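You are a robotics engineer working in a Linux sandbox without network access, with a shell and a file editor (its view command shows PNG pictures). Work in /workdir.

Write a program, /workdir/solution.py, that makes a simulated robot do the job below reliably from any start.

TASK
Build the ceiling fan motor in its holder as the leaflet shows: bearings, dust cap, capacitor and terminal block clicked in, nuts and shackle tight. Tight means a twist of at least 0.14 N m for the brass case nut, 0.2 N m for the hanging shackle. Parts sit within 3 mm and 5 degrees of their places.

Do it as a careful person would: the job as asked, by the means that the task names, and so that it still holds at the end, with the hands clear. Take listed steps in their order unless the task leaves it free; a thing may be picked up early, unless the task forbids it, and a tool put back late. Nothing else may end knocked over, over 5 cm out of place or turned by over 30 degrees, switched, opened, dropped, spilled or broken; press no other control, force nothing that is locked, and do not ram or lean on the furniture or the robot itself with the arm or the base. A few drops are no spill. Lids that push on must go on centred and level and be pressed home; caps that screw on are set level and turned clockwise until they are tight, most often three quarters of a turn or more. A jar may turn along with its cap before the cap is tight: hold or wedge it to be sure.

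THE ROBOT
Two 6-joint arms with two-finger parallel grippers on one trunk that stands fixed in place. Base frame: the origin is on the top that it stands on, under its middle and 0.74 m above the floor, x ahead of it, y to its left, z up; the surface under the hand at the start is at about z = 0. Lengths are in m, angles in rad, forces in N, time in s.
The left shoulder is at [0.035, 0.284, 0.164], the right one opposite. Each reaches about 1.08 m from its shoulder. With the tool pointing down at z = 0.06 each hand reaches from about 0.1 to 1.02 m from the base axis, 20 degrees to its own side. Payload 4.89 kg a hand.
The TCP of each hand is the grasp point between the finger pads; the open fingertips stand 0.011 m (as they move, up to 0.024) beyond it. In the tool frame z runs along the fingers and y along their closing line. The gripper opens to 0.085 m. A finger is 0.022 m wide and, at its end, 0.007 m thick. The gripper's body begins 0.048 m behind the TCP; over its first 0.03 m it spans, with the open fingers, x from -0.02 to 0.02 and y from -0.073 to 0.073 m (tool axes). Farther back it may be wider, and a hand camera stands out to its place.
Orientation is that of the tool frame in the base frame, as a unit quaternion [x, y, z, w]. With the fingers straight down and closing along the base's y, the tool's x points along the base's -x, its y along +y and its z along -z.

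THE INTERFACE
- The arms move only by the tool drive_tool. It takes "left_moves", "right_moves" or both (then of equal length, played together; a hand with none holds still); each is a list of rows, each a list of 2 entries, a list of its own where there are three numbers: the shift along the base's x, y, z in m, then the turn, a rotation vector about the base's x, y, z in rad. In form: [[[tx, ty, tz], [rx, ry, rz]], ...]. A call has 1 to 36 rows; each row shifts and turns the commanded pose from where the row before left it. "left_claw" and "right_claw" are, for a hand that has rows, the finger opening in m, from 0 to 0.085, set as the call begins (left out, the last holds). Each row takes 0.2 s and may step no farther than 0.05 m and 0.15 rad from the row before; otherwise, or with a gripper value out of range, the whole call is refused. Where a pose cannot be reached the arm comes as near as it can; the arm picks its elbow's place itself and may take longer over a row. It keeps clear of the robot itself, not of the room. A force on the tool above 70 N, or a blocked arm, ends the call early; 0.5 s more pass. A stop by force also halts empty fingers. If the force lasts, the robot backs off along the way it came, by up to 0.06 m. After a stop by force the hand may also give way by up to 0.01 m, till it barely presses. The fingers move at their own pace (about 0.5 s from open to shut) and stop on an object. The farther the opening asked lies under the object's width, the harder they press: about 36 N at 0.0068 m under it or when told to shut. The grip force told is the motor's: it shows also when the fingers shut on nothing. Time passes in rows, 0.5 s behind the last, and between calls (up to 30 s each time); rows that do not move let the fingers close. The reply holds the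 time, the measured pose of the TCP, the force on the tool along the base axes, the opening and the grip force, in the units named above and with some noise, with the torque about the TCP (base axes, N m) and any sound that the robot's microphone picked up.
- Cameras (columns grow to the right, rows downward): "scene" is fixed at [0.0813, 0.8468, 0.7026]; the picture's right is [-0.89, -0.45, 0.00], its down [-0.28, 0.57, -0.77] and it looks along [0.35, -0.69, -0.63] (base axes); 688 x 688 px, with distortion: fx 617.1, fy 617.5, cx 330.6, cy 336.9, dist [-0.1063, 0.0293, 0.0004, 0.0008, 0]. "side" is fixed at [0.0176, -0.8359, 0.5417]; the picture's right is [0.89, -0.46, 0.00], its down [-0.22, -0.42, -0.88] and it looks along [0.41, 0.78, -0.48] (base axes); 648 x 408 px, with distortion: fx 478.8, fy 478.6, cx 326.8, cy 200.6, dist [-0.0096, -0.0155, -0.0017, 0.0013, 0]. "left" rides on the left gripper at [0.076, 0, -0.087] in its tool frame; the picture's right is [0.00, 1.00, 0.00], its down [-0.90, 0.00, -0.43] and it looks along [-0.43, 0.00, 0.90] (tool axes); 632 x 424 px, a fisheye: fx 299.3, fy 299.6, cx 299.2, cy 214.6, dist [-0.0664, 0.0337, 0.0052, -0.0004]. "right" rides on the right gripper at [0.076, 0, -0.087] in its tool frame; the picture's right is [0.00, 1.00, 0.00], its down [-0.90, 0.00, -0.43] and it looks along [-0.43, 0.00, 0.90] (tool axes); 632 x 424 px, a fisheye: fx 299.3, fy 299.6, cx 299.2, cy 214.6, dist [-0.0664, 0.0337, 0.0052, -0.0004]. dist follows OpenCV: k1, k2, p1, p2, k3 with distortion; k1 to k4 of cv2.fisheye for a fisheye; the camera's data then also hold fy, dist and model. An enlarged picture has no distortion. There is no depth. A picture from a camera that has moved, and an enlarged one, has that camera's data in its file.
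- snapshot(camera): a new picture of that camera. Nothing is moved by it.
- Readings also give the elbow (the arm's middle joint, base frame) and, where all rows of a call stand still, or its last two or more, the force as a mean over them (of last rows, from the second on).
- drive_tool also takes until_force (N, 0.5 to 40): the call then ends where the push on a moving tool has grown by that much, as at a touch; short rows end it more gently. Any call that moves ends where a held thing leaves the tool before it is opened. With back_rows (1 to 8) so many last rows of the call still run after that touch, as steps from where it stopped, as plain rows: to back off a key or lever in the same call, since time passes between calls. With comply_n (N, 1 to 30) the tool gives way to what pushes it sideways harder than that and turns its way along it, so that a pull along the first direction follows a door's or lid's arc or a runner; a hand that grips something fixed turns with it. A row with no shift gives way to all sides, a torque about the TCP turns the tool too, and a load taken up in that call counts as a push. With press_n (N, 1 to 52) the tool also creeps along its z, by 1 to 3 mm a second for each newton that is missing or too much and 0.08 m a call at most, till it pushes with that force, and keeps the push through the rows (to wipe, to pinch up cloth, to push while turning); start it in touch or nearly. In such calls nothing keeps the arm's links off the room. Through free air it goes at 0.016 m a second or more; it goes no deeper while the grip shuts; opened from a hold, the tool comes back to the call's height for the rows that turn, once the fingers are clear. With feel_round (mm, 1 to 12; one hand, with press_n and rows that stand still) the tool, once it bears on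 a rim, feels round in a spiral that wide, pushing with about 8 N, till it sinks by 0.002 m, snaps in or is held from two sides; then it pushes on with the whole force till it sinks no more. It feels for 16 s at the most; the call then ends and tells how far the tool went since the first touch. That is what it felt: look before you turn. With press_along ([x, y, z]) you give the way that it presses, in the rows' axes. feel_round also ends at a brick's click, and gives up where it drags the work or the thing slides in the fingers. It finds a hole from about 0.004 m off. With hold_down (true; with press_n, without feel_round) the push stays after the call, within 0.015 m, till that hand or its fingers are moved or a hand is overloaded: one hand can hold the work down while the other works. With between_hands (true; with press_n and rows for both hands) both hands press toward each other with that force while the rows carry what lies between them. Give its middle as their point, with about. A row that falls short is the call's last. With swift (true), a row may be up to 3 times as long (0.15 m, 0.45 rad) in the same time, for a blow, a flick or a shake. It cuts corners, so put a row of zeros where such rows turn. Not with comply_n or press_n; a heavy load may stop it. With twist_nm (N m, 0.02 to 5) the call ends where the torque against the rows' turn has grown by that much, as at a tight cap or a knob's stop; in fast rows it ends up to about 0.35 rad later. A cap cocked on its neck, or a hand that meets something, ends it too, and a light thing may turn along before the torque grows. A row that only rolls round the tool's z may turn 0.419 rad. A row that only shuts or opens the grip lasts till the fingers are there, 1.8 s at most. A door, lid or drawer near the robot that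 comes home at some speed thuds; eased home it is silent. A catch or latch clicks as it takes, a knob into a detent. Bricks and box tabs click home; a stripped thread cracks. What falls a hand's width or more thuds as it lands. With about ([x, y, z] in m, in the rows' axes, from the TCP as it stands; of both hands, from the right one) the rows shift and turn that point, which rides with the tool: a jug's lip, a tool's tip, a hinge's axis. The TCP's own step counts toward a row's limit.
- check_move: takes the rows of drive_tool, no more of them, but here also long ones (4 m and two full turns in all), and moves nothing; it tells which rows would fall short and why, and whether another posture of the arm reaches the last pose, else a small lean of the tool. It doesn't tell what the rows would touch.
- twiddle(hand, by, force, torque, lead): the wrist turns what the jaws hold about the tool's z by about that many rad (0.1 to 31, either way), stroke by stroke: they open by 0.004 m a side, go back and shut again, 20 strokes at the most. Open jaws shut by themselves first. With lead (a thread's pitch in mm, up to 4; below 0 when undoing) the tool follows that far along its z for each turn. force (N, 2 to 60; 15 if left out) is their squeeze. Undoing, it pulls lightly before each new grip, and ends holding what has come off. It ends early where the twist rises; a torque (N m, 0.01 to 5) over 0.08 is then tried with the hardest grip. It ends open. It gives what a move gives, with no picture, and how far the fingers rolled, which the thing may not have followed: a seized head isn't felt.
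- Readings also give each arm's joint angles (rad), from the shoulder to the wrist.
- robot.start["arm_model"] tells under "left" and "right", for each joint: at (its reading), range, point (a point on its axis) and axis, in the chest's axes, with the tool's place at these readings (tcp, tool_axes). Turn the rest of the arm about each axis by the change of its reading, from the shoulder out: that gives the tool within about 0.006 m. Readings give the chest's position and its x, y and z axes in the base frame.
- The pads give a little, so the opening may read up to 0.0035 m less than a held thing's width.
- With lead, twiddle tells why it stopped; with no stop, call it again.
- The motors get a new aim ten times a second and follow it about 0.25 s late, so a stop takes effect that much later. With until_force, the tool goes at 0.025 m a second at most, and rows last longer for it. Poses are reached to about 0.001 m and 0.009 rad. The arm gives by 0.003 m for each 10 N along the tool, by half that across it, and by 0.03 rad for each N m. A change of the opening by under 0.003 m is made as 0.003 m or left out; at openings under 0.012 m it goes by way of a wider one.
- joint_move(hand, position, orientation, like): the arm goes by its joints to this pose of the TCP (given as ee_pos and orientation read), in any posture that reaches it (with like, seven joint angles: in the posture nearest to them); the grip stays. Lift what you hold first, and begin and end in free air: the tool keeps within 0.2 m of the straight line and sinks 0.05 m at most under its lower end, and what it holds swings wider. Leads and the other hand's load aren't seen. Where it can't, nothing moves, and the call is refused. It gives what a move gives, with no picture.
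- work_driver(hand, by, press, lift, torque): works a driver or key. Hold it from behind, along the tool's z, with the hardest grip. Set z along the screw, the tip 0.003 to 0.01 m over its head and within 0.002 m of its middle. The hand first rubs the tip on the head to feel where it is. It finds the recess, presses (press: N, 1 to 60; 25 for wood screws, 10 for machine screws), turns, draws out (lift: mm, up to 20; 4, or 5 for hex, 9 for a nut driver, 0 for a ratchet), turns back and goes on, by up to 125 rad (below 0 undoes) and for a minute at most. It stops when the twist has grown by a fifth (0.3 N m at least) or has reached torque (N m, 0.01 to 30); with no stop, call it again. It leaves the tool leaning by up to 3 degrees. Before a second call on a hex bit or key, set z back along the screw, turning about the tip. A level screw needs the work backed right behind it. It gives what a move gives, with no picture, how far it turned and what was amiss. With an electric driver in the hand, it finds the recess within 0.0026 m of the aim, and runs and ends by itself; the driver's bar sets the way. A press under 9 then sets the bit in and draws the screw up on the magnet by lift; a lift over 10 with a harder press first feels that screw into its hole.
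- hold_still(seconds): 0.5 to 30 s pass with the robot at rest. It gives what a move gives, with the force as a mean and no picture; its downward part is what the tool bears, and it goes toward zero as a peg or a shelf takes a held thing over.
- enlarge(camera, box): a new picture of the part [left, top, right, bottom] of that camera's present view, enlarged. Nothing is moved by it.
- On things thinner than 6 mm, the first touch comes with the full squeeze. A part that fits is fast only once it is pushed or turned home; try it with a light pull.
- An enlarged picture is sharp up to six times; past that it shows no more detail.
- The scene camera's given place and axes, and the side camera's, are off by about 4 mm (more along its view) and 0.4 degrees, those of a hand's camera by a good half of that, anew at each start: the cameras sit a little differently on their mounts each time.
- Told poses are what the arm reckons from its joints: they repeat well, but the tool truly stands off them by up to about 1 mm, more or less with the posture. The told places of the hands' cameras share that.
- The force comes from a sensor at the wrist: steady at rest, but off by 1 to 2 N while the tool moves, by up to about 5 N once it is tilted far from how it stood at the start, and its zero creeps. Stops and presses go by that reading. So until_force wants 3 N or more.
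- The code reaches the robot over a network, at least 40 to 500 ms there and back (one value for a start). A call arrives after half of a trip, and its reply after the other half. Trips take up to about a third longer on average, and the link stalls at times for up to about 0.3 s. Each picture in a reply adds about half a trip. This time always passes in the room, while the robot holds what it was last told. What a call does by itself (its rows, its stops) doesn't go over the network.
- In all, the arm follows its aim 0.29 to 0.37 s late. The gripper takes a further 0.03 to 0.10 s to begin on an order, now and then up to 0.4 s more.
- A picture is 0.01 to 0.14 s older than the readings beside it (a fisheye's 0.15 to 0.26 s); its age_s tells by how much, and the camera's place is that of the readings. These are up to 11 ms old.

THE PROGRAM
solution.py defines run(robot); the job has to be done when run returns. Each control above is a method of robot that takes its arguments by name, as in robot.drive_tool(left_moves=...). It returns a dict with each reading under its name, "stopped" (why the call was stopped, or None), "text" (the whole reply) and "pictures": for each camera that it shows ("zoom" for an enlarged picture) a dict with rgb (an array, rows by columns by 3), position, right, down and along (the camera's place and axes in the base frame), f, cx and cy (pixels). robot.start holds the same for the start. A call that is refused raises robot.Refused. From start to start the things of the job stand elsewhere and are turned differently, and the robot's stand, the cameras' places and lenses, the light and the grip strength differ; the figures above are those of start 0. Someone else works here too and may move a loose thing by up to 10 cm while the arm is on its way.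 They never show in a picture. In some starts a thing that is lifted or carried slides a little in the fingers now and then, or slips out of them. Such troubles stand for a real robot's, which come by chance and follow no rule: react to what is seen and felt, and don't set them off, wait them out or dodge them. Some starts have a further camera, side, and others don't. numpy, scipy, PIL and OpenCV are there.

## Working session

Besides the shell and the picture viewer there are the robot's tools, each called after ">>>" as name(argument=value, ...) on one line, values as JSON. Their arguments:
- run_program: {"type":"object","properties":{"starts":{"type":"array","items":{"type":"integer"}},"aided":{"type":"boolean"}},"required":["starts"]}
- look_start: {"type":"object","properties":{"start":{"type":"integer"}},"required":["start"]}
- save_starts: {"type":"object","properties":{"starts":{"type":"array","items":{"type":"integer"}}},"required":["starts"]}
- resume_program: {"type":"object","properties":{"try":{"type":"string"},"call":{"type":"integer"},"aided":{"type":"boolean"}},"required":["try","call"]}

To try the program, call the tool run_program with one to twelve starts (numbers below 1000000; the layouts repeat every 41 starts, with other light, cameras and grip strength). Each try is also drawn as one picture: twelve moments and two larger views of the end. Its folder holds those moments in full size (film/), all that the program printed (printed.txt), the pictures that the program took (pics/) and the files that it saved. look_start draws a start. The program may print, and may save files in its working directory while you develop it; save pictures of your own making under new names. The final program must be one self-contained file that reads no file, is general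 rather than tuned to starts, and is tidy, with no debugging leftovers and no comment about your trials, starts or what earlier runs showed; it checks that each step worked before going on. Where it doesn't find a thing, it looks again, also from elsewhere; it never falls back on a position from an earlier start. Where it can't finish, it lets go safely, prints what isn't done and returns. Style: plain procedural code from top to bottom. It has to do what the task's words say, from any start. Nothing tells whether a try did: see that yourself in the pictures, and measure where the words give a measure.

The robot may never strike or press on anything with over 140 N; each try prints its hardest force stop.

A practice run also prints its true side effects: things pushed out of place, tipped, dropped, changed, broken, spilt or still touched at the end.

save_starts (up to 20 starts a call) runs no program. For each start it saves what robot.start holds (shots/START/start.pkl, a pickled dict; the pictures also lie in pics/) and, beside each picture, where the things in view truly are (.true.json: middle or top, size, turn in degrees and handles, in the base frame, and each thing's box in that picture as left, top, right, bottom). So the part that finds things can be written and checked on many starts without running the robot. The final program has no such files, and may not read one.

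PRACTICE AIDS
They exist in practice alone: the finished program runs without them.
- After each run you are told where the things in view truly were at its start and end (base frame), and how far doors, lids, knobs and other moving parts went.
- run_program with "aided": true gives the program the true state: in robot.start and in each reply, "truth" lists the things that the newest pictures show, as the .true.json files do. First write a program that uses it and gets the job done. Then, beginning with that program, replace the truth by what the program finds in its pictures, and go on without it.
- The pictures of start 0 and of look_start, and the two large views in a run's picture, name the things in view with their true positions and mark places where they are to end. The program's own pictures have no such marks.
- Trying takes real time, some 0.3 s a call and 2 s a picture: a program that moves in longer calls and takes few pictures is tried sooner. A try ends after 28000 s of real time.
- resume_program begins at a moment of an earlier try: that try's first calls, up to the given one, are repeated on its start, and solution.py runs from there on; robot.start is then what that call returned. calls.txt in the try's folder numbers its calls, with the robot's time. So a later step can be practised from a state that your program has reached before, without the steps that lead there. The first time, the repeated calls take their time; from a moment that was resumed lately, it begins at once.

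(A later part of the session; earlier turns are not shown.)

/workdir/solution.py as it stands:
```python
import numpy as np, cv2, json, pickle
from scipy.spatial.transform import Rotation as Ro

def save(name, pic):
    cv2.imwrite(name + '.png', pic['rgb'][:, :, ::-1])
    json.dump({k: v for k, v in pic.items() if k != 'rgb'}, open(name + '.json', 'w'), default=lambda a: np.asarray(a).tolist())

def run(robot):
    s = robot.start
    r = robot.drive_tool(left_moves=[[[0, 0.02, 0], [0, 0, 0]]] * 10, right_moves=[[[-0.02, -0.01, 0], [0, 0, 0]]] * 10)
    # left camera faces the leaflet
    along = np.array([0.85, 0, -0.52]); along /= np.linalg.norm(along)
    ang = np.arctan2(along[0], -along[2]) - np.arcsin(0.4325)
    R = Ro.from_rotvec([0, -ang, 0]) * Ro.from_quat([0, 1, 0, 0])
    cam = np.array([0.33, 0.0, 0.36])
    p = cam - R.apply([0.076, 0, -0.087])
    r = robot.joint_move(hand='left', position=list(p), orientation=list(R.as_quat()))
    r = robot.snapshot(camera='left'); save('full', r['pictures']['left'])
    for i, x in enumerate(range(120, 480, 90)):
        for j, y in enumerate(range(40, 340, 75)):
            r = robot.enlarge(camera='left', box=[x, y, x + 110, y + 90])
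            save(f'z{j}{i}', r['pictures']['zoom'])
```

>>> run_program(starts=[0])

```text
start 0: the program ran to its end; ended at 16 s after 19 calls; force stops 0; side effects: none; picture: runs/003_start0/film.png
truly, at the start (base frame, m): bright rotor ring middle [0.621, 0.421, 0.01], turned 5.0 degrees; rewound stator middle [0.441, -0.148, 0.082], turned -69.0 degrees; brass spacer middle [0.227, -0.244, 0.007], turned -83.0 degrees; small copper-brown cover middle [0.44, 0.23, 0.019], turned -90.0 degrees; case washer middle [0.438, -0.259, 0.021], turned -90.0 degrees; case washer middle [0.438, -0.305, 0.021], turned -90.0 degrees; case washer middle [0.438, -0.351, 0.021], turned -90.0 degrees; blue carrier plate middle [0.204, 0.397, 0.014], turned -13.0 degrees; black rubber sleeve middle [0.301, -0.342, 0.014], turned -51.0 degrees; copper-brown canopy middle [0.176, 0.147, 0.034], turned 104.0 degrees; red-sealed bearing middle [0.184, -0.294, 0.005], turned 33.0 degrees; brass case nut middle [0.214, 0.016, 0.01], turned 49.0 degrees; brass case nut middle [0.238, -0.057, 0.01], turned 30.0 degrees; brass case nut middle [0.23, -0.382, 0.01], turned 114.0 degrees; blue-sealed bearing middle [0.261, -0.148, 0.006], turned -2.0 degrees; steel dust cap middle [0.548, -0.386, 0.006], turned 168.0 degrees
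truly, at the end (base frame, m): bright rotor ring middle [0.621, 0.421, 0.01], turned 5.0 degrees; rewound stator middle [0.441, -0.148, 0.082], turned -69.0 degrees; brass spacer middle [0.227, -0.244, 0.007], turned -83.0 degrees; small copper-brown cover middle [0.44, 0.23, 0.019], turned -90.0 degrees; case washer middle [0.438, -0.259, 0.021], turned -90.0 degrees; case washer middle [0.438, -0.305, 0.021], turned -90.0 degrees; case washer middle [0.438, -0.351, 0.021], turned -90.0 degrees; blue carrier plate middle [0.204, 0.397, 0.014], turned -13.0 degrees; black rubber sleeve middle [0.301, -0.342, 0.014], turned -51.0 degrees; copper-brown canopy middle [0.176, 0.147, 0.034], turned 104.0 degrees; red-sealed bearing middle [0.184, -0.294, 0.005], turned 33.0 degrees; brass case nut middle [0.214, 0.016, 0.01], turned 49.0 degrees; brass case nut middle [0.238, -0.057, 0.01], turned 30.0 degrees; brass case nut middle [0.23, -0.382, 0.01], turned 114.0 degrees; blue-sealed bearing middle [0.261, -0.148, 0.006], turned -2.0 degrees; steel dust cap middle [0.548, -0.386, 0.006], turned 168.0 degrees
```

```bash
cd /workdir/runs/003_start0; python3 -c "
import cv2
print(cv2.imread('z00.png').shape)"; cat z00.json; ls
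```

```text
(632, 632, 3)
{"position": [0.3304, 0.0004, 0.36], "right": [0.0002, 1.0, 0.0035], "down": [0.5201, -0.0031, 0.8541], "along": [0.8541, 0.0016, -0.5201], "f": 1074.1, "cx": 894.3, "cy": 911.4, "age_s": 0.237}calls.txt
film
film.png
full.json
full.png
pics
printed.txt
solution.py
z00.json
z00.png
z01.json
z01.png
z02.json
z02.png
z03.json
z03.png
z10.json
z10.png
z11.json
z11.png
z12.json
z12.png
z13.json
z13.png
z20.json
z20.png
z21.json
z21.png
z22.json
z22.png
z23.json
z23.png
z30.json
z30.png
z31.json
z31.png
z32.json
z32.png
z33.json
z33.png
```

View /workdir/runs/003_start0/full.png

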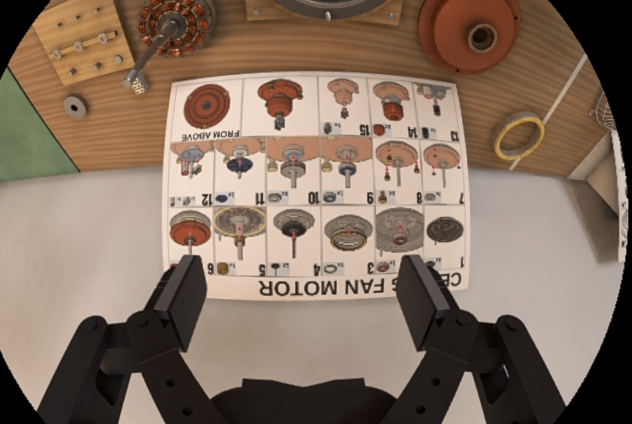

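```bash
cd /workdir/runs/003_start0; python3 -c "
import cv2, json, numpy as np, glob
F=2000; W,H=2600,1700
u,v=np.meshgrid(np.arange(W),np.arange(H))
x=(u-1150)/F; y=(v-1050)/F
out=np.zeros((H,W,3),np.float32); wt=np.zeros((H,W),np.float32)
for f in sorted(glob.glob('z??.json')):
    c=json.load(open(f)); im=cv2.imread(f[:-4]+'png')
    mx=(x*c['f']+c['cx']).astype(np.float32); my=(y*c['f']+c['cy']).astype(np.float32)
    w=np.clip(np.minimum(np.minimum(mx,631-mx),np.minimum(my,631-my)),0,None)**2
    out+=cv2.remap(im,mx,my,cv2.INTER_CUBIC)*w[...,None]; wt+=w
out=(out/np.maximum(wt,1e-6)[...,None]).clip(0,255).astype(np.uint8)[::-1,::-1]
cv2.imwrite('/workdir/dev/leaflet.png',out)
cv2.imwrite('/workdir/dev/m.png',cv2.resize(out,None,fx=.75,fy=.75,interpolation=cv2.INTER_AREA))
"
```

```text
(no output)
```

View /workdir/dev/m.png

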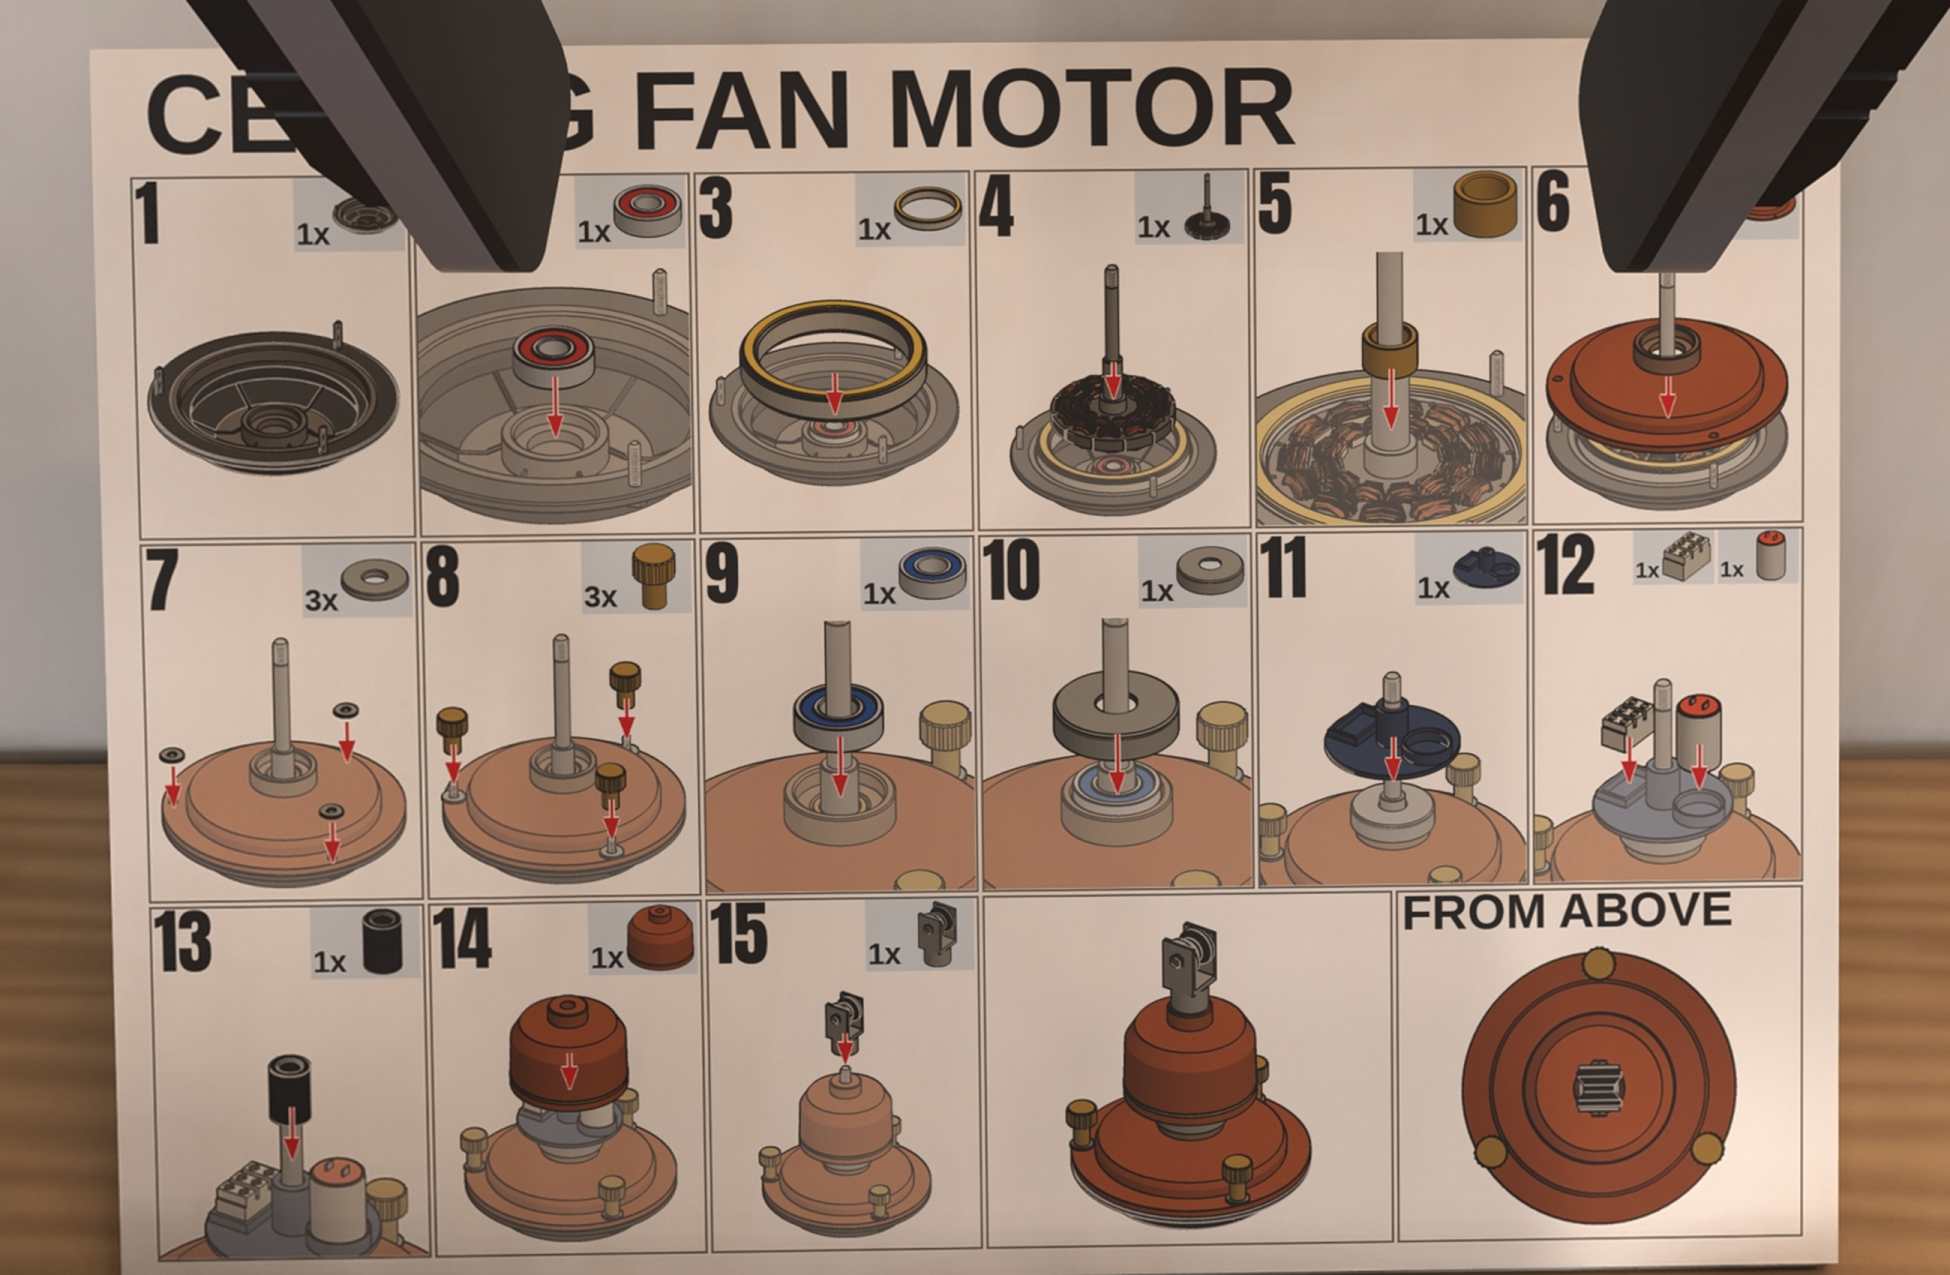

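```bash
cd /workdir; cat > dev/truth.py <<'EOF'
import json,glob,pickle
def truth(s):
    T={}
    for f in glob.glob(f'/workdir/shots/{s}/pics/*.true.json'):
        for t in json.load(open(f))['things']:
            T[(t['name'],tuple(t['centre']))]=t
    return list(T.values())
EOF
python3 -c "
import sys; sys.path.insert(0,'dev')
from truth import *
import numpy as np, collections
D=collections.defaultdict(list)
for s in range(20):
    for t in truth(s): D[t['name']].append((s,*t['centre'],t['tilt'],t['yaw'],*t['size']))
for k,v in D.items():
    v=np.array(v)
    r=np.minimum(np.hypot(v[:,1]-.06,v[:,2]-.42),np.hypot(v[:,1]-.06,v[:,2]+.42))
    print(k,len(v),'x',v[:,1].min(),v[:,1].max(),'y',v[:,2].min(),v[:,2].max(),'rmin %.3f'%r.min(),dict(collections.Counter((a,b) for a,b in v[:,3:5].tolist())), set(map(tuple,v[:,6:].tolist())))
print([ (int(v[0]),v[1],v[2],v[3],v[4]) for v in D['rewound stator']])
print([ (int(v[0]),v[1],v[2],v[5]) for v in D['small copper-brown cover']])
print([ (int(v[0]),v[1],v[2],v[3]) for k in D for v in D[k] if k in ('brass case nut','brass spacer') and v[3]>0.011])
"; python3 -c "
import cv2, numpy as np
ims=[cv2.imread(f'shots/{i}/pics/000_scene.png') for i in (6,7,10,17,18,19)]
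cv2.imwrite('dev/m.png',np.vstack([np.hstack(ims[i*3:i*3+3]) for i in range(2)]))
"
```

```text
bright rotor ring 20 x 0.311 0.631 y 0.241 0.431 rmin 0.259 {(0.01, 0.0): 20} {(0.12, 0.12, 0.02)}
rewound stator 20 x 0.16 0.649 y -0.345 -0.062 rmin 0.272 {(0.082, 0.0): 16, (0.078, 0.0): 4} {(0.097, 0.097, 0.155)}
brass spacer 20 x 0.125 0.553 y -0.584 -0.044 rmin 0.166 {(0.007, 0.0): 13, (0.01, 90.0): 2, (0.019, 0.0): 3, (0.011, 35.0): 1, (0.012, 34.0): 1} {(0.022, 0.021, 0.014)}
small copper-brown cover 20 x 0.355 0.44 y 0.071 0.23 rmin 0.359 {(0.019, 0.0): 20} {(0.16, 0.16, 0.037)}
case washer 60 x 0.345 0.464 y -0.515 -0.246 rmin 0.290 {(0.021, 0.0): 60} {(0.016, 0.016, 0.002)}
blue carrier plate 20 x 0.138 0.444 y -0.017 0.406 rmin 0.146 {(0.014, 0.0): 20} {(0.08, 0.08, 0.028)}
black rubber sleeve 20 x 0.183 0.574 y -0.562 -0.187 rmin 0.131 {(0.014, 0.0): 16, (0.026, 0.0): 2, (0.009, 90.0): 2} {(0.019, 0.018, 0.027)}
copper-brown canopy 20 x 0.114 0.275 y -0.03 0.273 rmin 0.225 {(0.034, 0.0): 20} {(0.089, 0.087, 0.068)}
red-sealed bearing 20 x 0.096 0.485 y -0.494 0.022 rmin 0.128 {(0.005, 0.0): 20} {(0.032, 0.031, 0.01)}
brass case nut 60 x 0.112 0.588 y -0.508 0.016 rmin 0.164 {(0.01, 90.0): 53, (0.022, 90.0): 4, (0.014, 180.0): 1, (0.014, 109.0): 1, (0.02, 90.0): 1} {(0.02, 0.02, 0.028)}
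blue-sealed bearing 20 x 0.104 0.619 y -0.514 -0.026 rmin 0.140 {(0.006, 0.0): 20} {(0.035, 0.034, 0.011)}
steel dust cap 20 x 0.103 0.6 y -0.489 -0.06 rmin 0.124 {(0.006, 0.0): 20} {(0.05, 0.05, 0.012)}
[(0, 0.441, -0.148, 0.082, 0), (1, 0.46, -0.209, 0.082, 0), (2, 0.395, -0.197, 0.082, 0), (3, 0.436, -0.203, 0.082, 0), (4, 0.407, -0.244, 0.082, 0), (5, 0.167, -0.17, 0.078, 0), (6, 0.402, -0.279, 0.082, 0), (7, 0.16, -0.062, 0.078, 0), (8, 0.44, -0.299, 0.082, 0), (9, 0.408, -0.129, 0.082, 0), (10, 0.383, -0.182, 0.082, 0), (11, 0.447, -0.206, 0.082, 0), (12, 0.463, -0.197, 0.082, 0), (13, 0.466, -0.194, 0.082, 0), (14, 0.454, -0.186, 0.082, 0), (15, 0.461, -0.311, 0.082, 0), (16, 0.418, -0.186, 0.082, 0), (17, 0.187, -0.143, 0.078, 0), (18, 0.649, -0.345, 0.078, 0), (19, 0.428, -0.203, 0.082, 0)]
[(0, 0.44, 0.23, -90.0), (1, 0.417, 0.178, -93.0), (2, 0.401, 0.198, -103.0), (3, 0.425, 0.176, -94.0), (4, 0.383, 0.138, -89.0), (5, 0.397, 0.121, -92.0), (6, 0.39, 0.08, -90.0), (7, 0.44, 0.18, -90.0), (8, 0.419, 0.087, -98.0), (9, 0.39, 0.23, -90.0), (10, 0.355, 0.215, -95.0), (11, 0.43, 0.182, -90.0), (12, 0.425, 0.207, -81.0), (13, 0.412, 0.185, -81.0), (14, 0.382, 0.178, -91.0), (15, 0.431, 0.071, -88.0), (16, 0.44, 0.18, -90.0), (17, 0.393, 0.228, -83.0), (18, 0.425, 0.173, -90.0), (19, 0.427, 0.201, -80.0)]
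[(5, 0.511, -0.494, 0.019), (13, 0.512, -0.281, 0.012), (18, 0.378, -0.392, 0.019), (19, 0.419, -0.297, 0.019), (3, 0.399, -0.479, 0.022), (7, 0.374, -0.422, 0.022), (7, 0.584, -0.35, 0.014), (8, 0.216, -0.092, 0.014), (10, 0.144, -0.148, 0.022), (12, 0.37, -0.342, 0.022), (15, 0.207, -0.157, 0.02)]
```

View /workdir/dev/m.png

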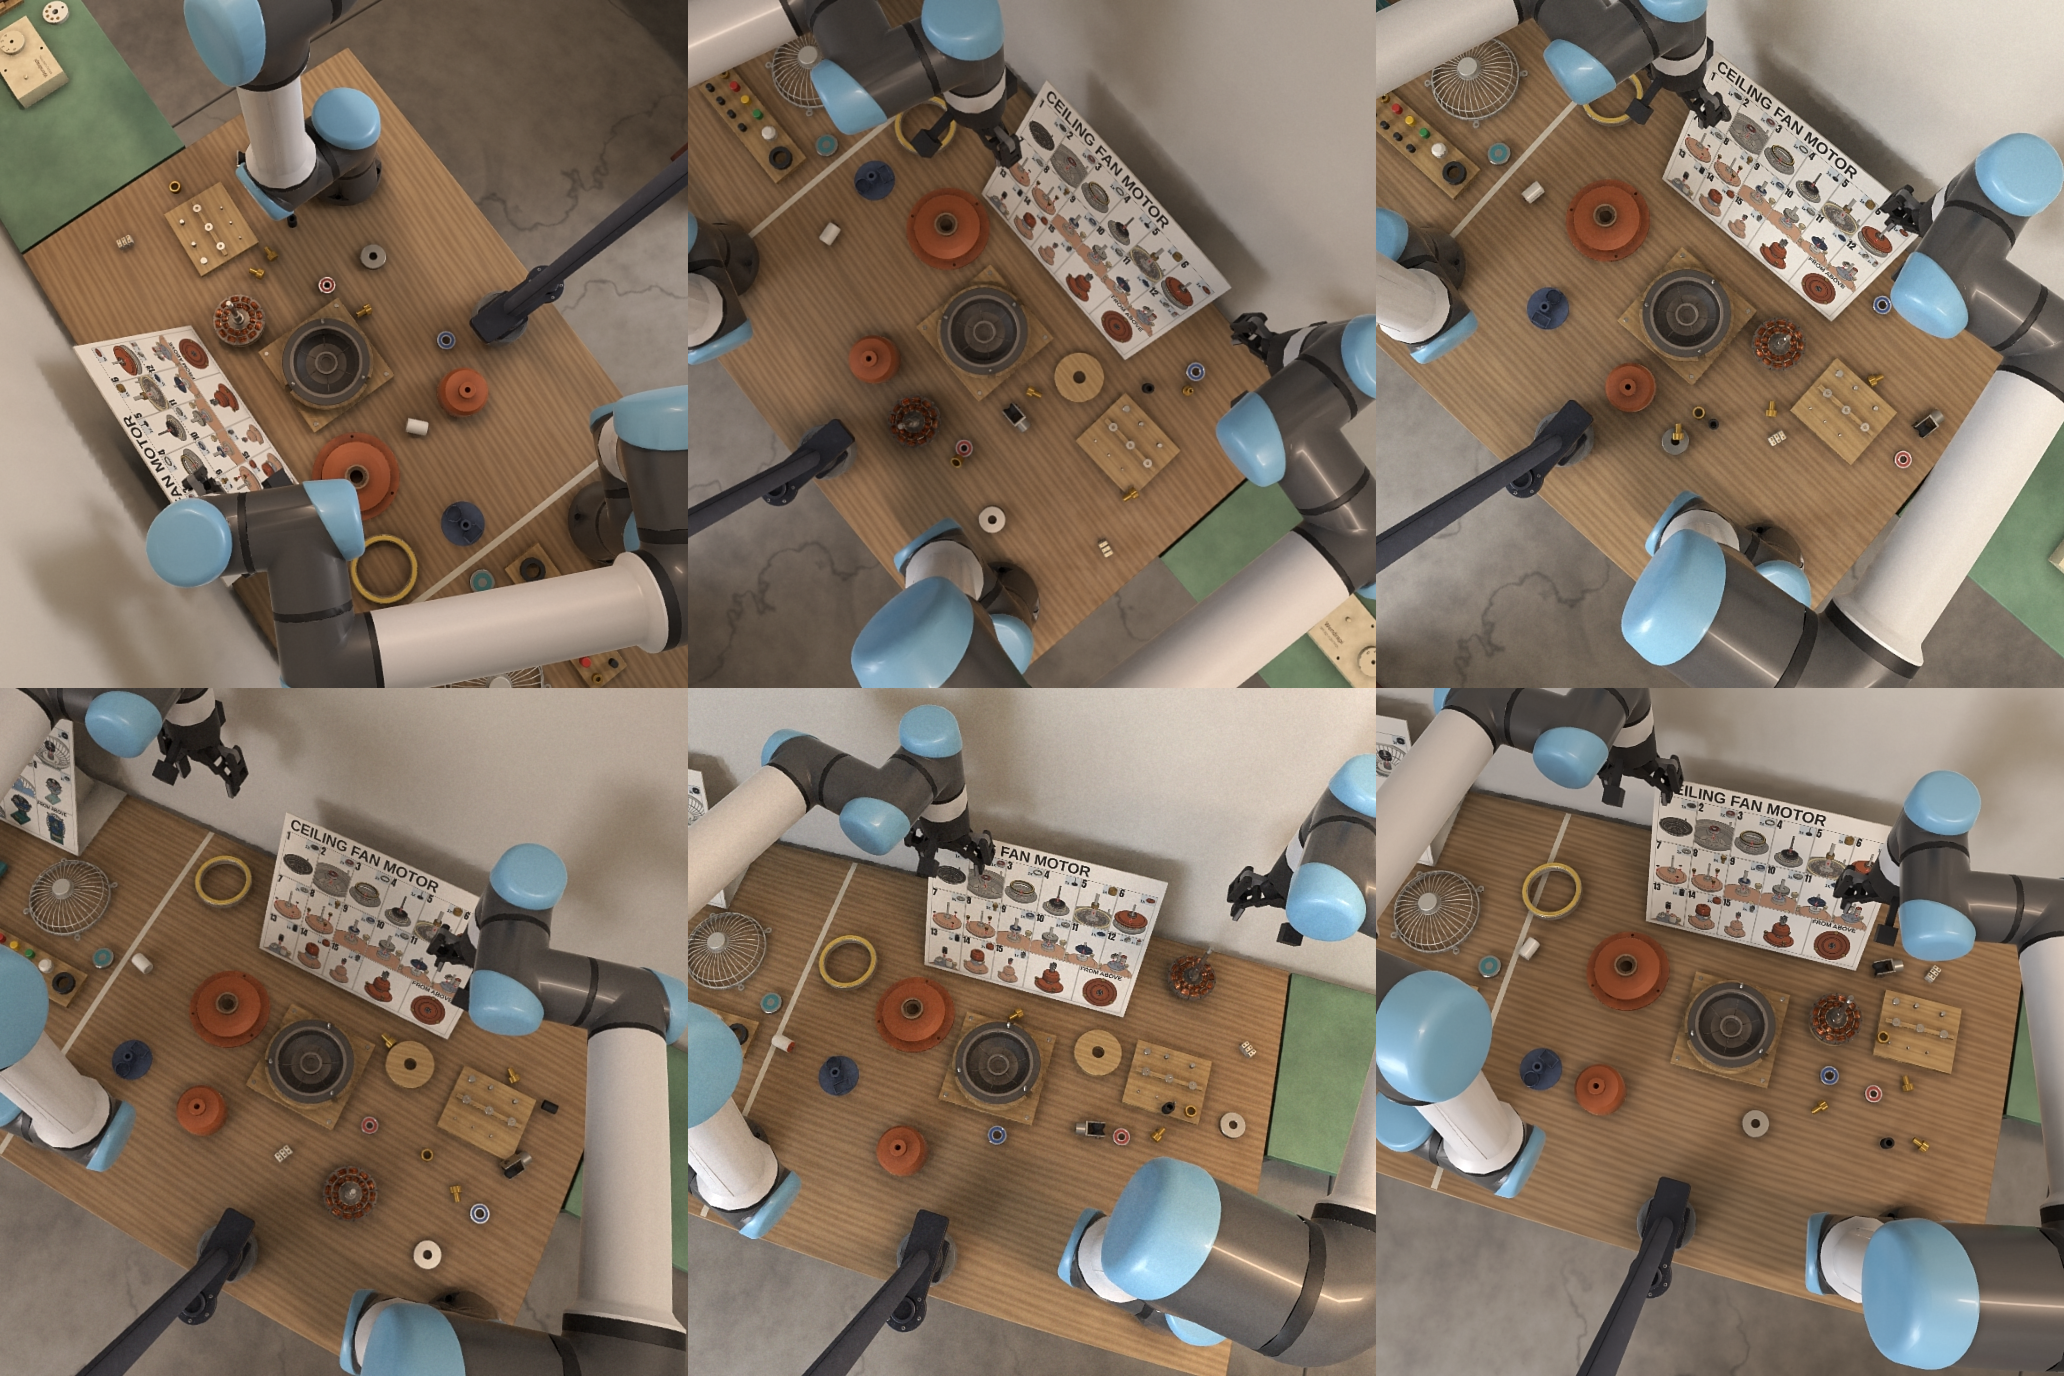

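```bash
cd /workdir
cat > dev/base0.py <<'EOF'
import numpy as np, cv2, json, pickle, time
from scipy.spatial.transform import Rotation as Ro

S = {}
CAM_AT = np.array([0.076, 0, -0.087])

def save(name, pic):
    cv2.imwrite(name + '.png', pic['rgb'][:, :, ::-1])
    json.dump({k: v for k, v in pic.items() if k != 'rgb'}, open(name + '.json', 'w'), default=lambda a: np.asarray(a).tolist())

def call(name, **kw):
    r = getattr(S['robot'], name)(**kw)
    if 'left_ee_pos' in r:
        S['r'] = r
    return r

def pose(h):
    return np.array(S['r'][h + '_ee_pos']), Ro.from_quat(S['r'][h + '_orientation']).as_matrix()

def down(yaw=0., pitch=0.):
    return (Ro.from_rotvec([0, 0, yaw]) * Ro.from_rotvec([0, pitch, 0]) * Ro.from_quat([0, 1, 0, 0])).as_matrix()

def go(h, p, R=None, step=0.04, claw=None, **kw):
    p0, R0 = pose(h)
    R = R0 if R is None else R
    d = np.asarray(p) - p0
    w = Ro.from_matrix(R @ R0.T).as_rotvec()
    n = int(max(np.linalg.norm(d) / step, np.linalg.norm(w) / 0.14)) + 1
    rows = [[(d / n).tolist(), (w / n).tolist()]] * n
    if claw is not None:
        kw[h + '_claw'] = claw
    for i in range(0, n, 36):
        r = call('drive_tool', **{h + '_moves': rows[i:i + 36]}, **kw)
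        if r['stopped']:
            print('stopped', r['stopped'])
            break
    return r

def cam_axes(h):
    c = S['robot'].start['pictures'][h]
    return np.array([[0, 1, 0], [-.902, 0, -.4317], [-.4317, 0, .902]])

def fish(h, X):
    p, R = pose(h)
    c = S['cams'][h]
    v = cam_axes(h) @ (R.T @ (np.asarray(X) - p) - CAM_AT)
    r = np.hypot(v[0], v[1]); th = np.arctan2(r, v[2]); k = c['dist']
    td = th * (1 + k[0] * th**2 + k[1] * th**4 + k[2] * th**6 + k[3] * th**8)
    return np.array([c['cx'] + c['f'] * td * v[0] / r, c['cy'] + c['fy'] * td * v[1] / r]), np.linalg.norm(v)

def zoom(h, X, size):
    uv, d = fish(h, X)
    w = max(size / d * 300 / 2, 26)
    return call('enlarge', camera=h, box=[int(uv[0] - w), int(uv[1] - w), int(uv[0] + w), int(uv[1] + w)])['pictures']['zoom']

def view(h, X, dist, yaw, slant, off=0.25):
    """camera at dist from X, ray slanted from the vertical by slant; X is off rad above the picture's middle"""
    R = down(yaw, -(slant + off - 0.4464))
    ray = np.array([np.cos(yaw) * np.sin(slant), np.sin(yaw) * np.sin(slant), -np.cos(slant)])
    return go(h, np.asarray(X) - dist * ray - R @ CAM_AT, R)

def begin(robot):
    S['robot'] = robot; S['r'] = robot.start
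    S['cams'] = {h: {k: v for k, v in call('snapshot', camera=h)['pictures'][h].items() if k != 'rgb'} for h in ('left', 'right')}
EOF
cat > dev/e1.py <<'EOF'
def run(robot):
    t = time.time()
    begin(robot)
    import os
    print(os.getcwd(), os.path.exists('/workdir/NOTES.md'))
    go('left', [0.45, 0.25, 0.33]); go('right', [0.40, -0.25, 0.33])
    for h, y in (('left', 0.25), ('right', -0.25)):
        view(h, [0.35, y, 0], 0.45, 0, 0, 0.)
        print(pose(h), time.time() - t)
        save('top_' + h, call('snapshot', camera=h)['pictures'][h])
        print(time.time() - t)
        save('topz_' + h, call('enlarge', camera=h, box=[130, 40, 470, 380])['pictures']['zoom'])
        print(time.time() - t)
    for cam in ('scene', 'side'):
        save(cam, call('snapshot', camera=cam)['pictures'][cam])
    print(robot.check_move(right_moves=[[[-0.1, -0.2, -0.3], [0, 0, 0]]])['text'])
EOF
cat dev/base0.py dev/e1.py > solution.py
```

```text
(no output)
```

>>> run_program(starts=[0])

```text
start 0: the program ran to its end; ended at 12 s after 13 calls; force stops 0; side effects: none; picture: runs/004_start0/film.png
truly, at the start (base frame, m): bright rotor ring middle [0.621, 0.421, 0.01], turned 5.0 degrees; rewound stator middle [0.441, -0.148, 0.082], turned -69.0 degrees; brass spacer middle [0.227, -0.244, 0.007], turned -83.0 degrees; small copper-brown cover middle [0.44, 0.23, 0.019], turned -90.0 degrees; case washer middle [0.438, -0.259, 0.021], turned -90.0 degrees; case washer middle [0.438, -0.305, 0.021], turned -90.0 degrees; case washer middle [0.438, -0.351, 0.021], turned -90.0 degrees; blue carrier plate middle [0.204, 0.397, 0.014], turned -13.0 degrees; black rubber sleeve middle [0.301, -0.342, 0.014], turned -51.0 degrees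; copper-brown canopy middle [0.176, 0.147, 0.034], turned 104.0 degrees; red-sealed bearing middle [0.184, -0.294, 0.005], turned 33.0 degrees; brass case nut middle [0.214, 0.016, 0.01], turned 49.0 degrees; brass case nut middle [0.238, -0.057, 0.01], turned 30.0 degrees; brass case nut middle [0.23, -0.382, 0.01], turned 114.0 degrees; blue-sealed bearing middle [0.261, -0.148, 0.006], turned -2.0 degrees; steel dust cap middle [0.548, -0.386, 0.006], turned 168.0 degrees
truly, at the end (base frame, m): bright rotor ring middle [0.621, 0.421, 0.01], turned 5.0 degrees; rewound stator middle [0.441, -0.148, 0.082], turned -69.0 degrees; brass spacer middle [0.227, -0.244, 0.007], turned -83.0 degrees; small copper-brown cover middle [0.44, 0.23, 0.019], turned -90.0 degrees; case washer middle [0.438, -0.259, 0.021], turned -90.0 degrees; case washer middle [0.438, -0.305, 0.021], turned -90.0 degrees; case washer middle [0.438, -0.351, 0.021], turned -90.0 degrees; blue carrier plate middle [0.204, 0.397, 0.014], turned -13.0 degrees; black rubber sleeve middle [0.301, -0.342, 0.014], turned -51.0 degrees; copper-brown canopy middle [0.176, 0.147, 0.034], turned 104.0 degrees; red-sealed bearing middle [0.184, -0.294, 0.005], turned 33.0 degrees; brass case nut middle [0.214, 0.016, 0.01], turned 49.0 degrees; brass case nut middle [0.238, -0.057, 0.01], turned 30.0 degrees; brass case nut middle [0.23, -0.382, 0.01], turned 114.0 degrees; blue-sealed bearing middle [0.261, -0.148, 0.006], turned -2.0 degrees; steel dust cap middle [0.548, -0.386, 0.006], turned 168.0 degrees
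/workdir/runs/004_start0 True
(array([0.3806, 0.2499, 0.34  ]), array([[-0.90495969, -0.00151585, -0.4254946 ],
       [-0.00238776,  0.999996  ,  0.00151585],
       [ 0.4254906 ,  0.00238776, -0.90495969]])) 5.675148963928223
7.358097076416016
8.778656721115112
(array([ 0.3813, -0.2501,  0.3391]), array([[-9.04959599e-01, -1.95180287e-03, -4.25493025e-01],
       [-1.95180287e-03,  9.99998000e-01, -4.35955968e-04],
       [ 4.25493025e-01,  4.35955968e-04, -9.04961599e-01]])) 9.936316967010498
11.119507074356079
12.468717575073242
every row is in reach
```

```bash
cd /workdir/runs/004*; cat printed.txt | head -40; python3 -c "
import cv2, numpy as np
a=[cv2.imread(f'topz_{h}.png') for h in ('right','left')]
cv2.imwrite('/workdir/dev/m.png',np.hstack(a))"; cat topz_left.json
```

```text
/workdir/runs/004_start0 True
(array([0.3806, 0.2499, 0.34  ]), array([[-0.90495969, -0.00151585, -0.4254946 ],
       [-0.00238776,  0.999996  ,  0.00151585],
       [ 0.4254906 ,  0.00238776, -0.90495969]])) 5.675148963928223
7.358097076416016
8.778656721115112
(array([ 0.3813, -0.2501,  0.3391]), array([[-9.04959599e-01, -1.95180287e-03, -4.25493025e-01],
       [-1.95180287e-03,  9.99998000e-01, -4.35955968e-04],
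       [ 4.25493025e-01,  4.35955968e-04, -9.04961599e-01]])) 9.936316967010498
11.119507074356079
12.468717575073242
every row is in reach
{"position": [0.3499, 0.2501, 0.4509], "right": [-0.0006, 1.0, 0.0027], "down": [1.0, 0.0006, 0.0038], "along": [0.0038, 0.0027, -1.0], "f": 407.9, "cx": 313.9, "cy": 327.2, "age_s": 0.226}
```

View /workdir/dev/m.png

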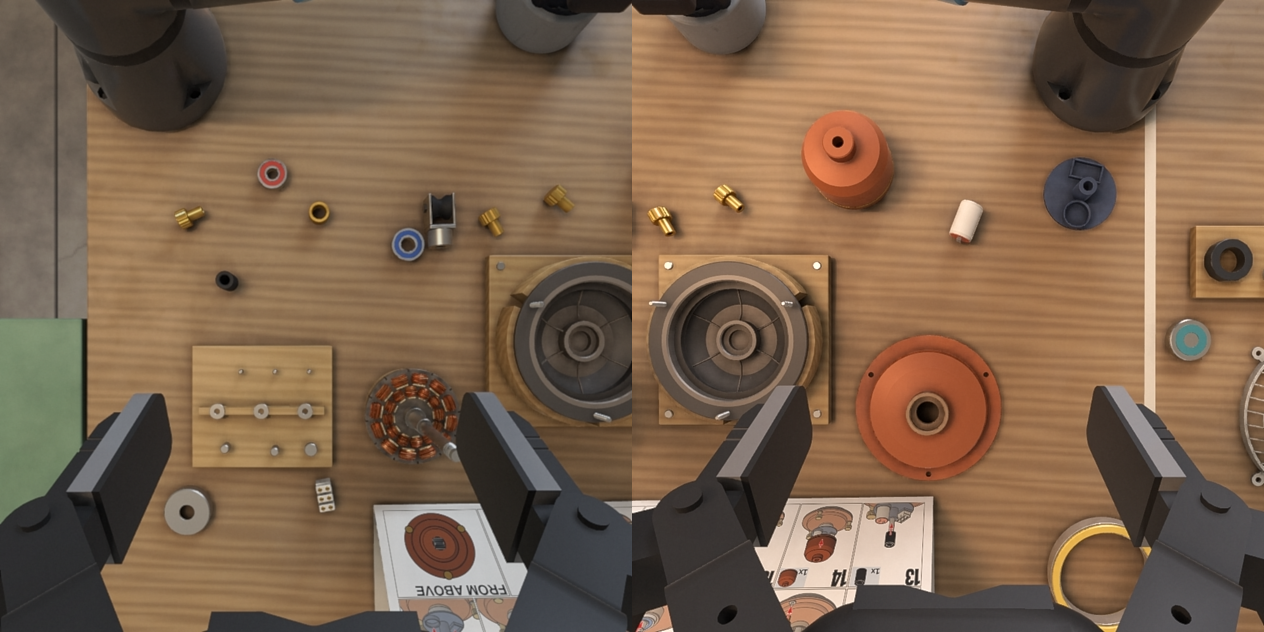

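```bash
cd /workdir; cat > dev/e2.py <<'EOF'
def run(robot):
    begin(robot)
    go('left', [0.45, 0.35, 0.35]); go('right', [0.40, -0.25, 0.35])
    P = dict(red=([.184, -.294, .005], .05), spacer=([.227, -.244, .007], .04), blue=([.261, -.148, .005], .05), shackle=([.232, -.113, .013], .08),
             nut=([.238, -.057, .01], .045), sleeve=([.301, -.342, .014], .045), washer=([.438, -.305, .02], .04), tray=([.435, -.30, .012], .2),
             cap=([.548, -.386, .006], .07), block=([.53, -.24, .01], .06), stator=([.441, -.148, .08], .2), coil=([.441, -.148, .03], .12), tip=([.441, -.148, .14], .06),
             case=([.363, .035, .04], .22), boss=([.363, .035, .03], .07), cover=([.44, .23, .02], .18), coverboss=([.44, .23, .03], .06), canopy=([.176, .147, .034], .12), capac=([.235, .272, .012], .06),
             plate=([.204, .397, .014], .1), ring=([.621, .421, .01], .14))
    def shot(h, k, tag):
        save(k + '_' + tag, zoom(h, *P[k]))
    h = 'right'
    for k in 'sleeve red spacer blue shackle nut washer tray cap block'.split():
        X = np.array(P[k][0])
        if k in ('red', 'spacer'):
            X = X + [.08, .08, 0]
        view(h, X, .33, 0, 0, .2); shot(h, k, 'top')
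    view(h, P['coil'][0], .36, 0, 0, .2); shot(h, 'coil', 'top'); shot(h, 'tip', 'top')
    view(h, P['case'][0], .33, 0, 0, .2); shot(h, 'case', 'top'); shot(h, 'boss', 'top')
    go(h, [0.35, -0.15, 0.35], down(0))
    view(h, [.45, -.3, .02], .36, -.9, 0.9, 0.1)
    for k in 'washer tray cap block sleeve'.split(): shot(h, k, 'a')
    go(h, [0.35, -0.15, 0.35], down(0))
    go(h, [0.40, -0.45, 0.3], down(1.57))
    view(h, [.44, -.148, .06], .36, 1.4, 1.15, 0.1)
    for k in 'stator coil tip block case'.split(): shot(h, k, 'b')
    go(h, [0.40, -0.45, 0.3], down(1.57))
    view(h, [.23, -.18, .01], .34, 2.2, .95, 0.1)
    for k in 'red spacer blue shackle nut canopy'.split(): shot(h, k, 'b')
    go(h, [0.40, -0.45, 0.3], down(1.57))
    go(h, [0.40, -0.45, 0.35], down(0))
    h = 'left'
    for k in 'ring cover coverboss canopy capac plate'.split():
        X = np.array(P[k][0])
        if k == 'plate':
            X = X + [.1, -.03, 0]
        view(h, X, .33, 0, 0, .2); shot(h, k, 'top')
    go(h, [0.35, 0.25, 0.35], down(0))
    view(h, [.42, .2, .02], .35, .1, .85, 0.1)
    for k in 'cover coverboss case boss ring'.split(): shot(h, k, 'a')
    go(h, [0.35, 0.25, 0.35], down(0))
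    go(h, [0.40, 0.45, 0.3], down(-1.57))
    view(h, [.22, .3, .01], .34, -2.3, .95, 0.1)
    for k in 'plate capac canopy'.split(): shot(h, k, 'b')
    go(h, [0.40, 0.45, 0.3], down(-1.57))
    view(h, [.4, .1, .03], .36, -1.57, 1.0, 0.1)
    for k in 'cover coverboss case boss nut shackle'.split(): shot(h, k, 'c')
    go(h, [0.40, 0.45, 0.3], down(-1.57))
EOF
cat dev/base0.py dev/e2.py > solution.py
cat > dev/mont.py <<'EOF'
import sys, cv2, numpy as np, os, glob
cols=int(sys.argv[1]); size=int(sys.argv[2]); fs=sys.argv[3:]
ims=[]
for f in fs:
    im=cv2.imread(f)
    if im is None: continue
    s=size/max(im.shape[:2]); im=cv2.resize(im,None,fx=s,fy=s,interpolation=cv2.INTER_AREA)
    cv2.putText(im,os.path.basename(f)[:-4],(3,13),0,.45,(0,255,255),1)
    ims.append(im)
H=max(i.shape[0] for i in ims)
ims=[np.pad(i,((0,H-i.shape[0]),(0,size-i.shape[1]),(0,0))) for i in ims]
while len(ims)%cols: ims.append(np.zeros_like(ims[0]))
cv2.imwrite('/workdir/dev/m.png',np.vstack([np.hstack(ims[i:i+cols]) for i in range(0,len(ims),cols)]))
EOF
```

```text
(no output)
```

>>> run_program(starts=[0])

```text
start 0: the program ran to its end; ended at 112 s after 89 calls; force stops 0; side effects: none; picture: runs/005_start0/film.png
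truly, at the start (base frame, m): bright rotor ring middle [0.621, 0.421, 0.01], turned 5.0 degrees; rewound stator middle [0.441, -0.148, 0.082], turned -69.0 degrees; brass spacer middle [0.227, -0.244, 0.007], turned -83.0 degrees; small copper-brown cover middle [0.44, 0.23, 0.019], turned -90.0 degrees; case washer middle [0.438, -0.259, 0.021], turned -90.0 degrees; case washer middle [0.438, -0.305, 0.021], turned -90.0 degrees; case washer middle [0.438, -0.351, 0.021], turned -90.0 degrees; blue carrier plate middle [0.204, 0.397, 0.014], turned -13.0 degrees; black rubber sleeve middle [0.301, -0.342, 0.014], turned -51.0 degrees; copper-brown canopy middle [0.176, 0.147, 0.034], turned 104.0 degrees; red-sealed bearing middle [0.184, -0.294, 0.005], turned 33.0 degrees; brass case nut middle [0.214, 0.016, 0.01], turned 49.0 degrees; brass case nut middle [0.238, -0.057, 0.01], turned 30.0 degrees; brass case nut middle [0.23, -0.382, 0.01], turned 114.0 degrees; blue-sealed bearing middle [0.261, -0.148, 0.006], turned -2.0 degrees; steel dust cap middle [0.548, -0.386, 0.006], turned 168.0 degrees
truly, at the end (base frame, m): bright rotor ring middle [0.621, 0.421, 0.01], turned 5.0 degrees; rewound stator middle [0.441, -0.148, 0.082], turned -69.0 degrees; brass spacer middle [0.227, -0.244, 0.007], turned -83.0 degrees; small copper-brown cover middle [0.44, 0.23, 0.019], turned -90.0 degrees; case washer middle [0.438, -0.259, 0.021], turned -90.0 degrees; case washer middle [0.438, -0.305, 0.021], turned -90.0 degrees; case washer middle [0.438, -0.351, 0.021], turned -90.0 degrees; blue carrier plate middle [0.204, 0.397, 0.014], turned -13.0 degrees; black rubber sleeve middle [0.301, -0.342, 0.014], turned -51.0 degrees; copper-brown canopy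 middle [0.176, 0.147, 0.034], turned 104.0 degrees; red-sealed bearing middle [0.184, -0.294, 0.005], turned 33.0 degrees; brass case nut middle [0.214, 0.016, 0.01], turned 49.0 degrees; brass case nut middle [0.238, -0.057, 0.01], turned 30.0 degrees; brass case nut middle [0.23, -0.382, 0.01], turned 114.0 degrees; blue-sealed bearing middle [0.261, -0.148, 0.006], turned -2.0 degrees; steel dust cap middle [0.548, -0.386, 0.006], turned 168.0 degrees
stopped stopped in row 7 (left hand): the arm was blocked (hand on something outside); the commanded pose is now the measured one
```

```bash
cd /workdir/runs/005*; cat printed.txt | head; python3 /workdir/dev/mont.py 5 380 red_*.png spacer_*.png nut_*.png blue_*.png shackle_*.png sleeve_*.png washer_*.png cap_*.png block_*.png capac_*.png tip_*.png
```

```text
stopped stopped in row 7 (left hand): the arm was blocked (hand on something outside); the commanded pose is now the measured one
```

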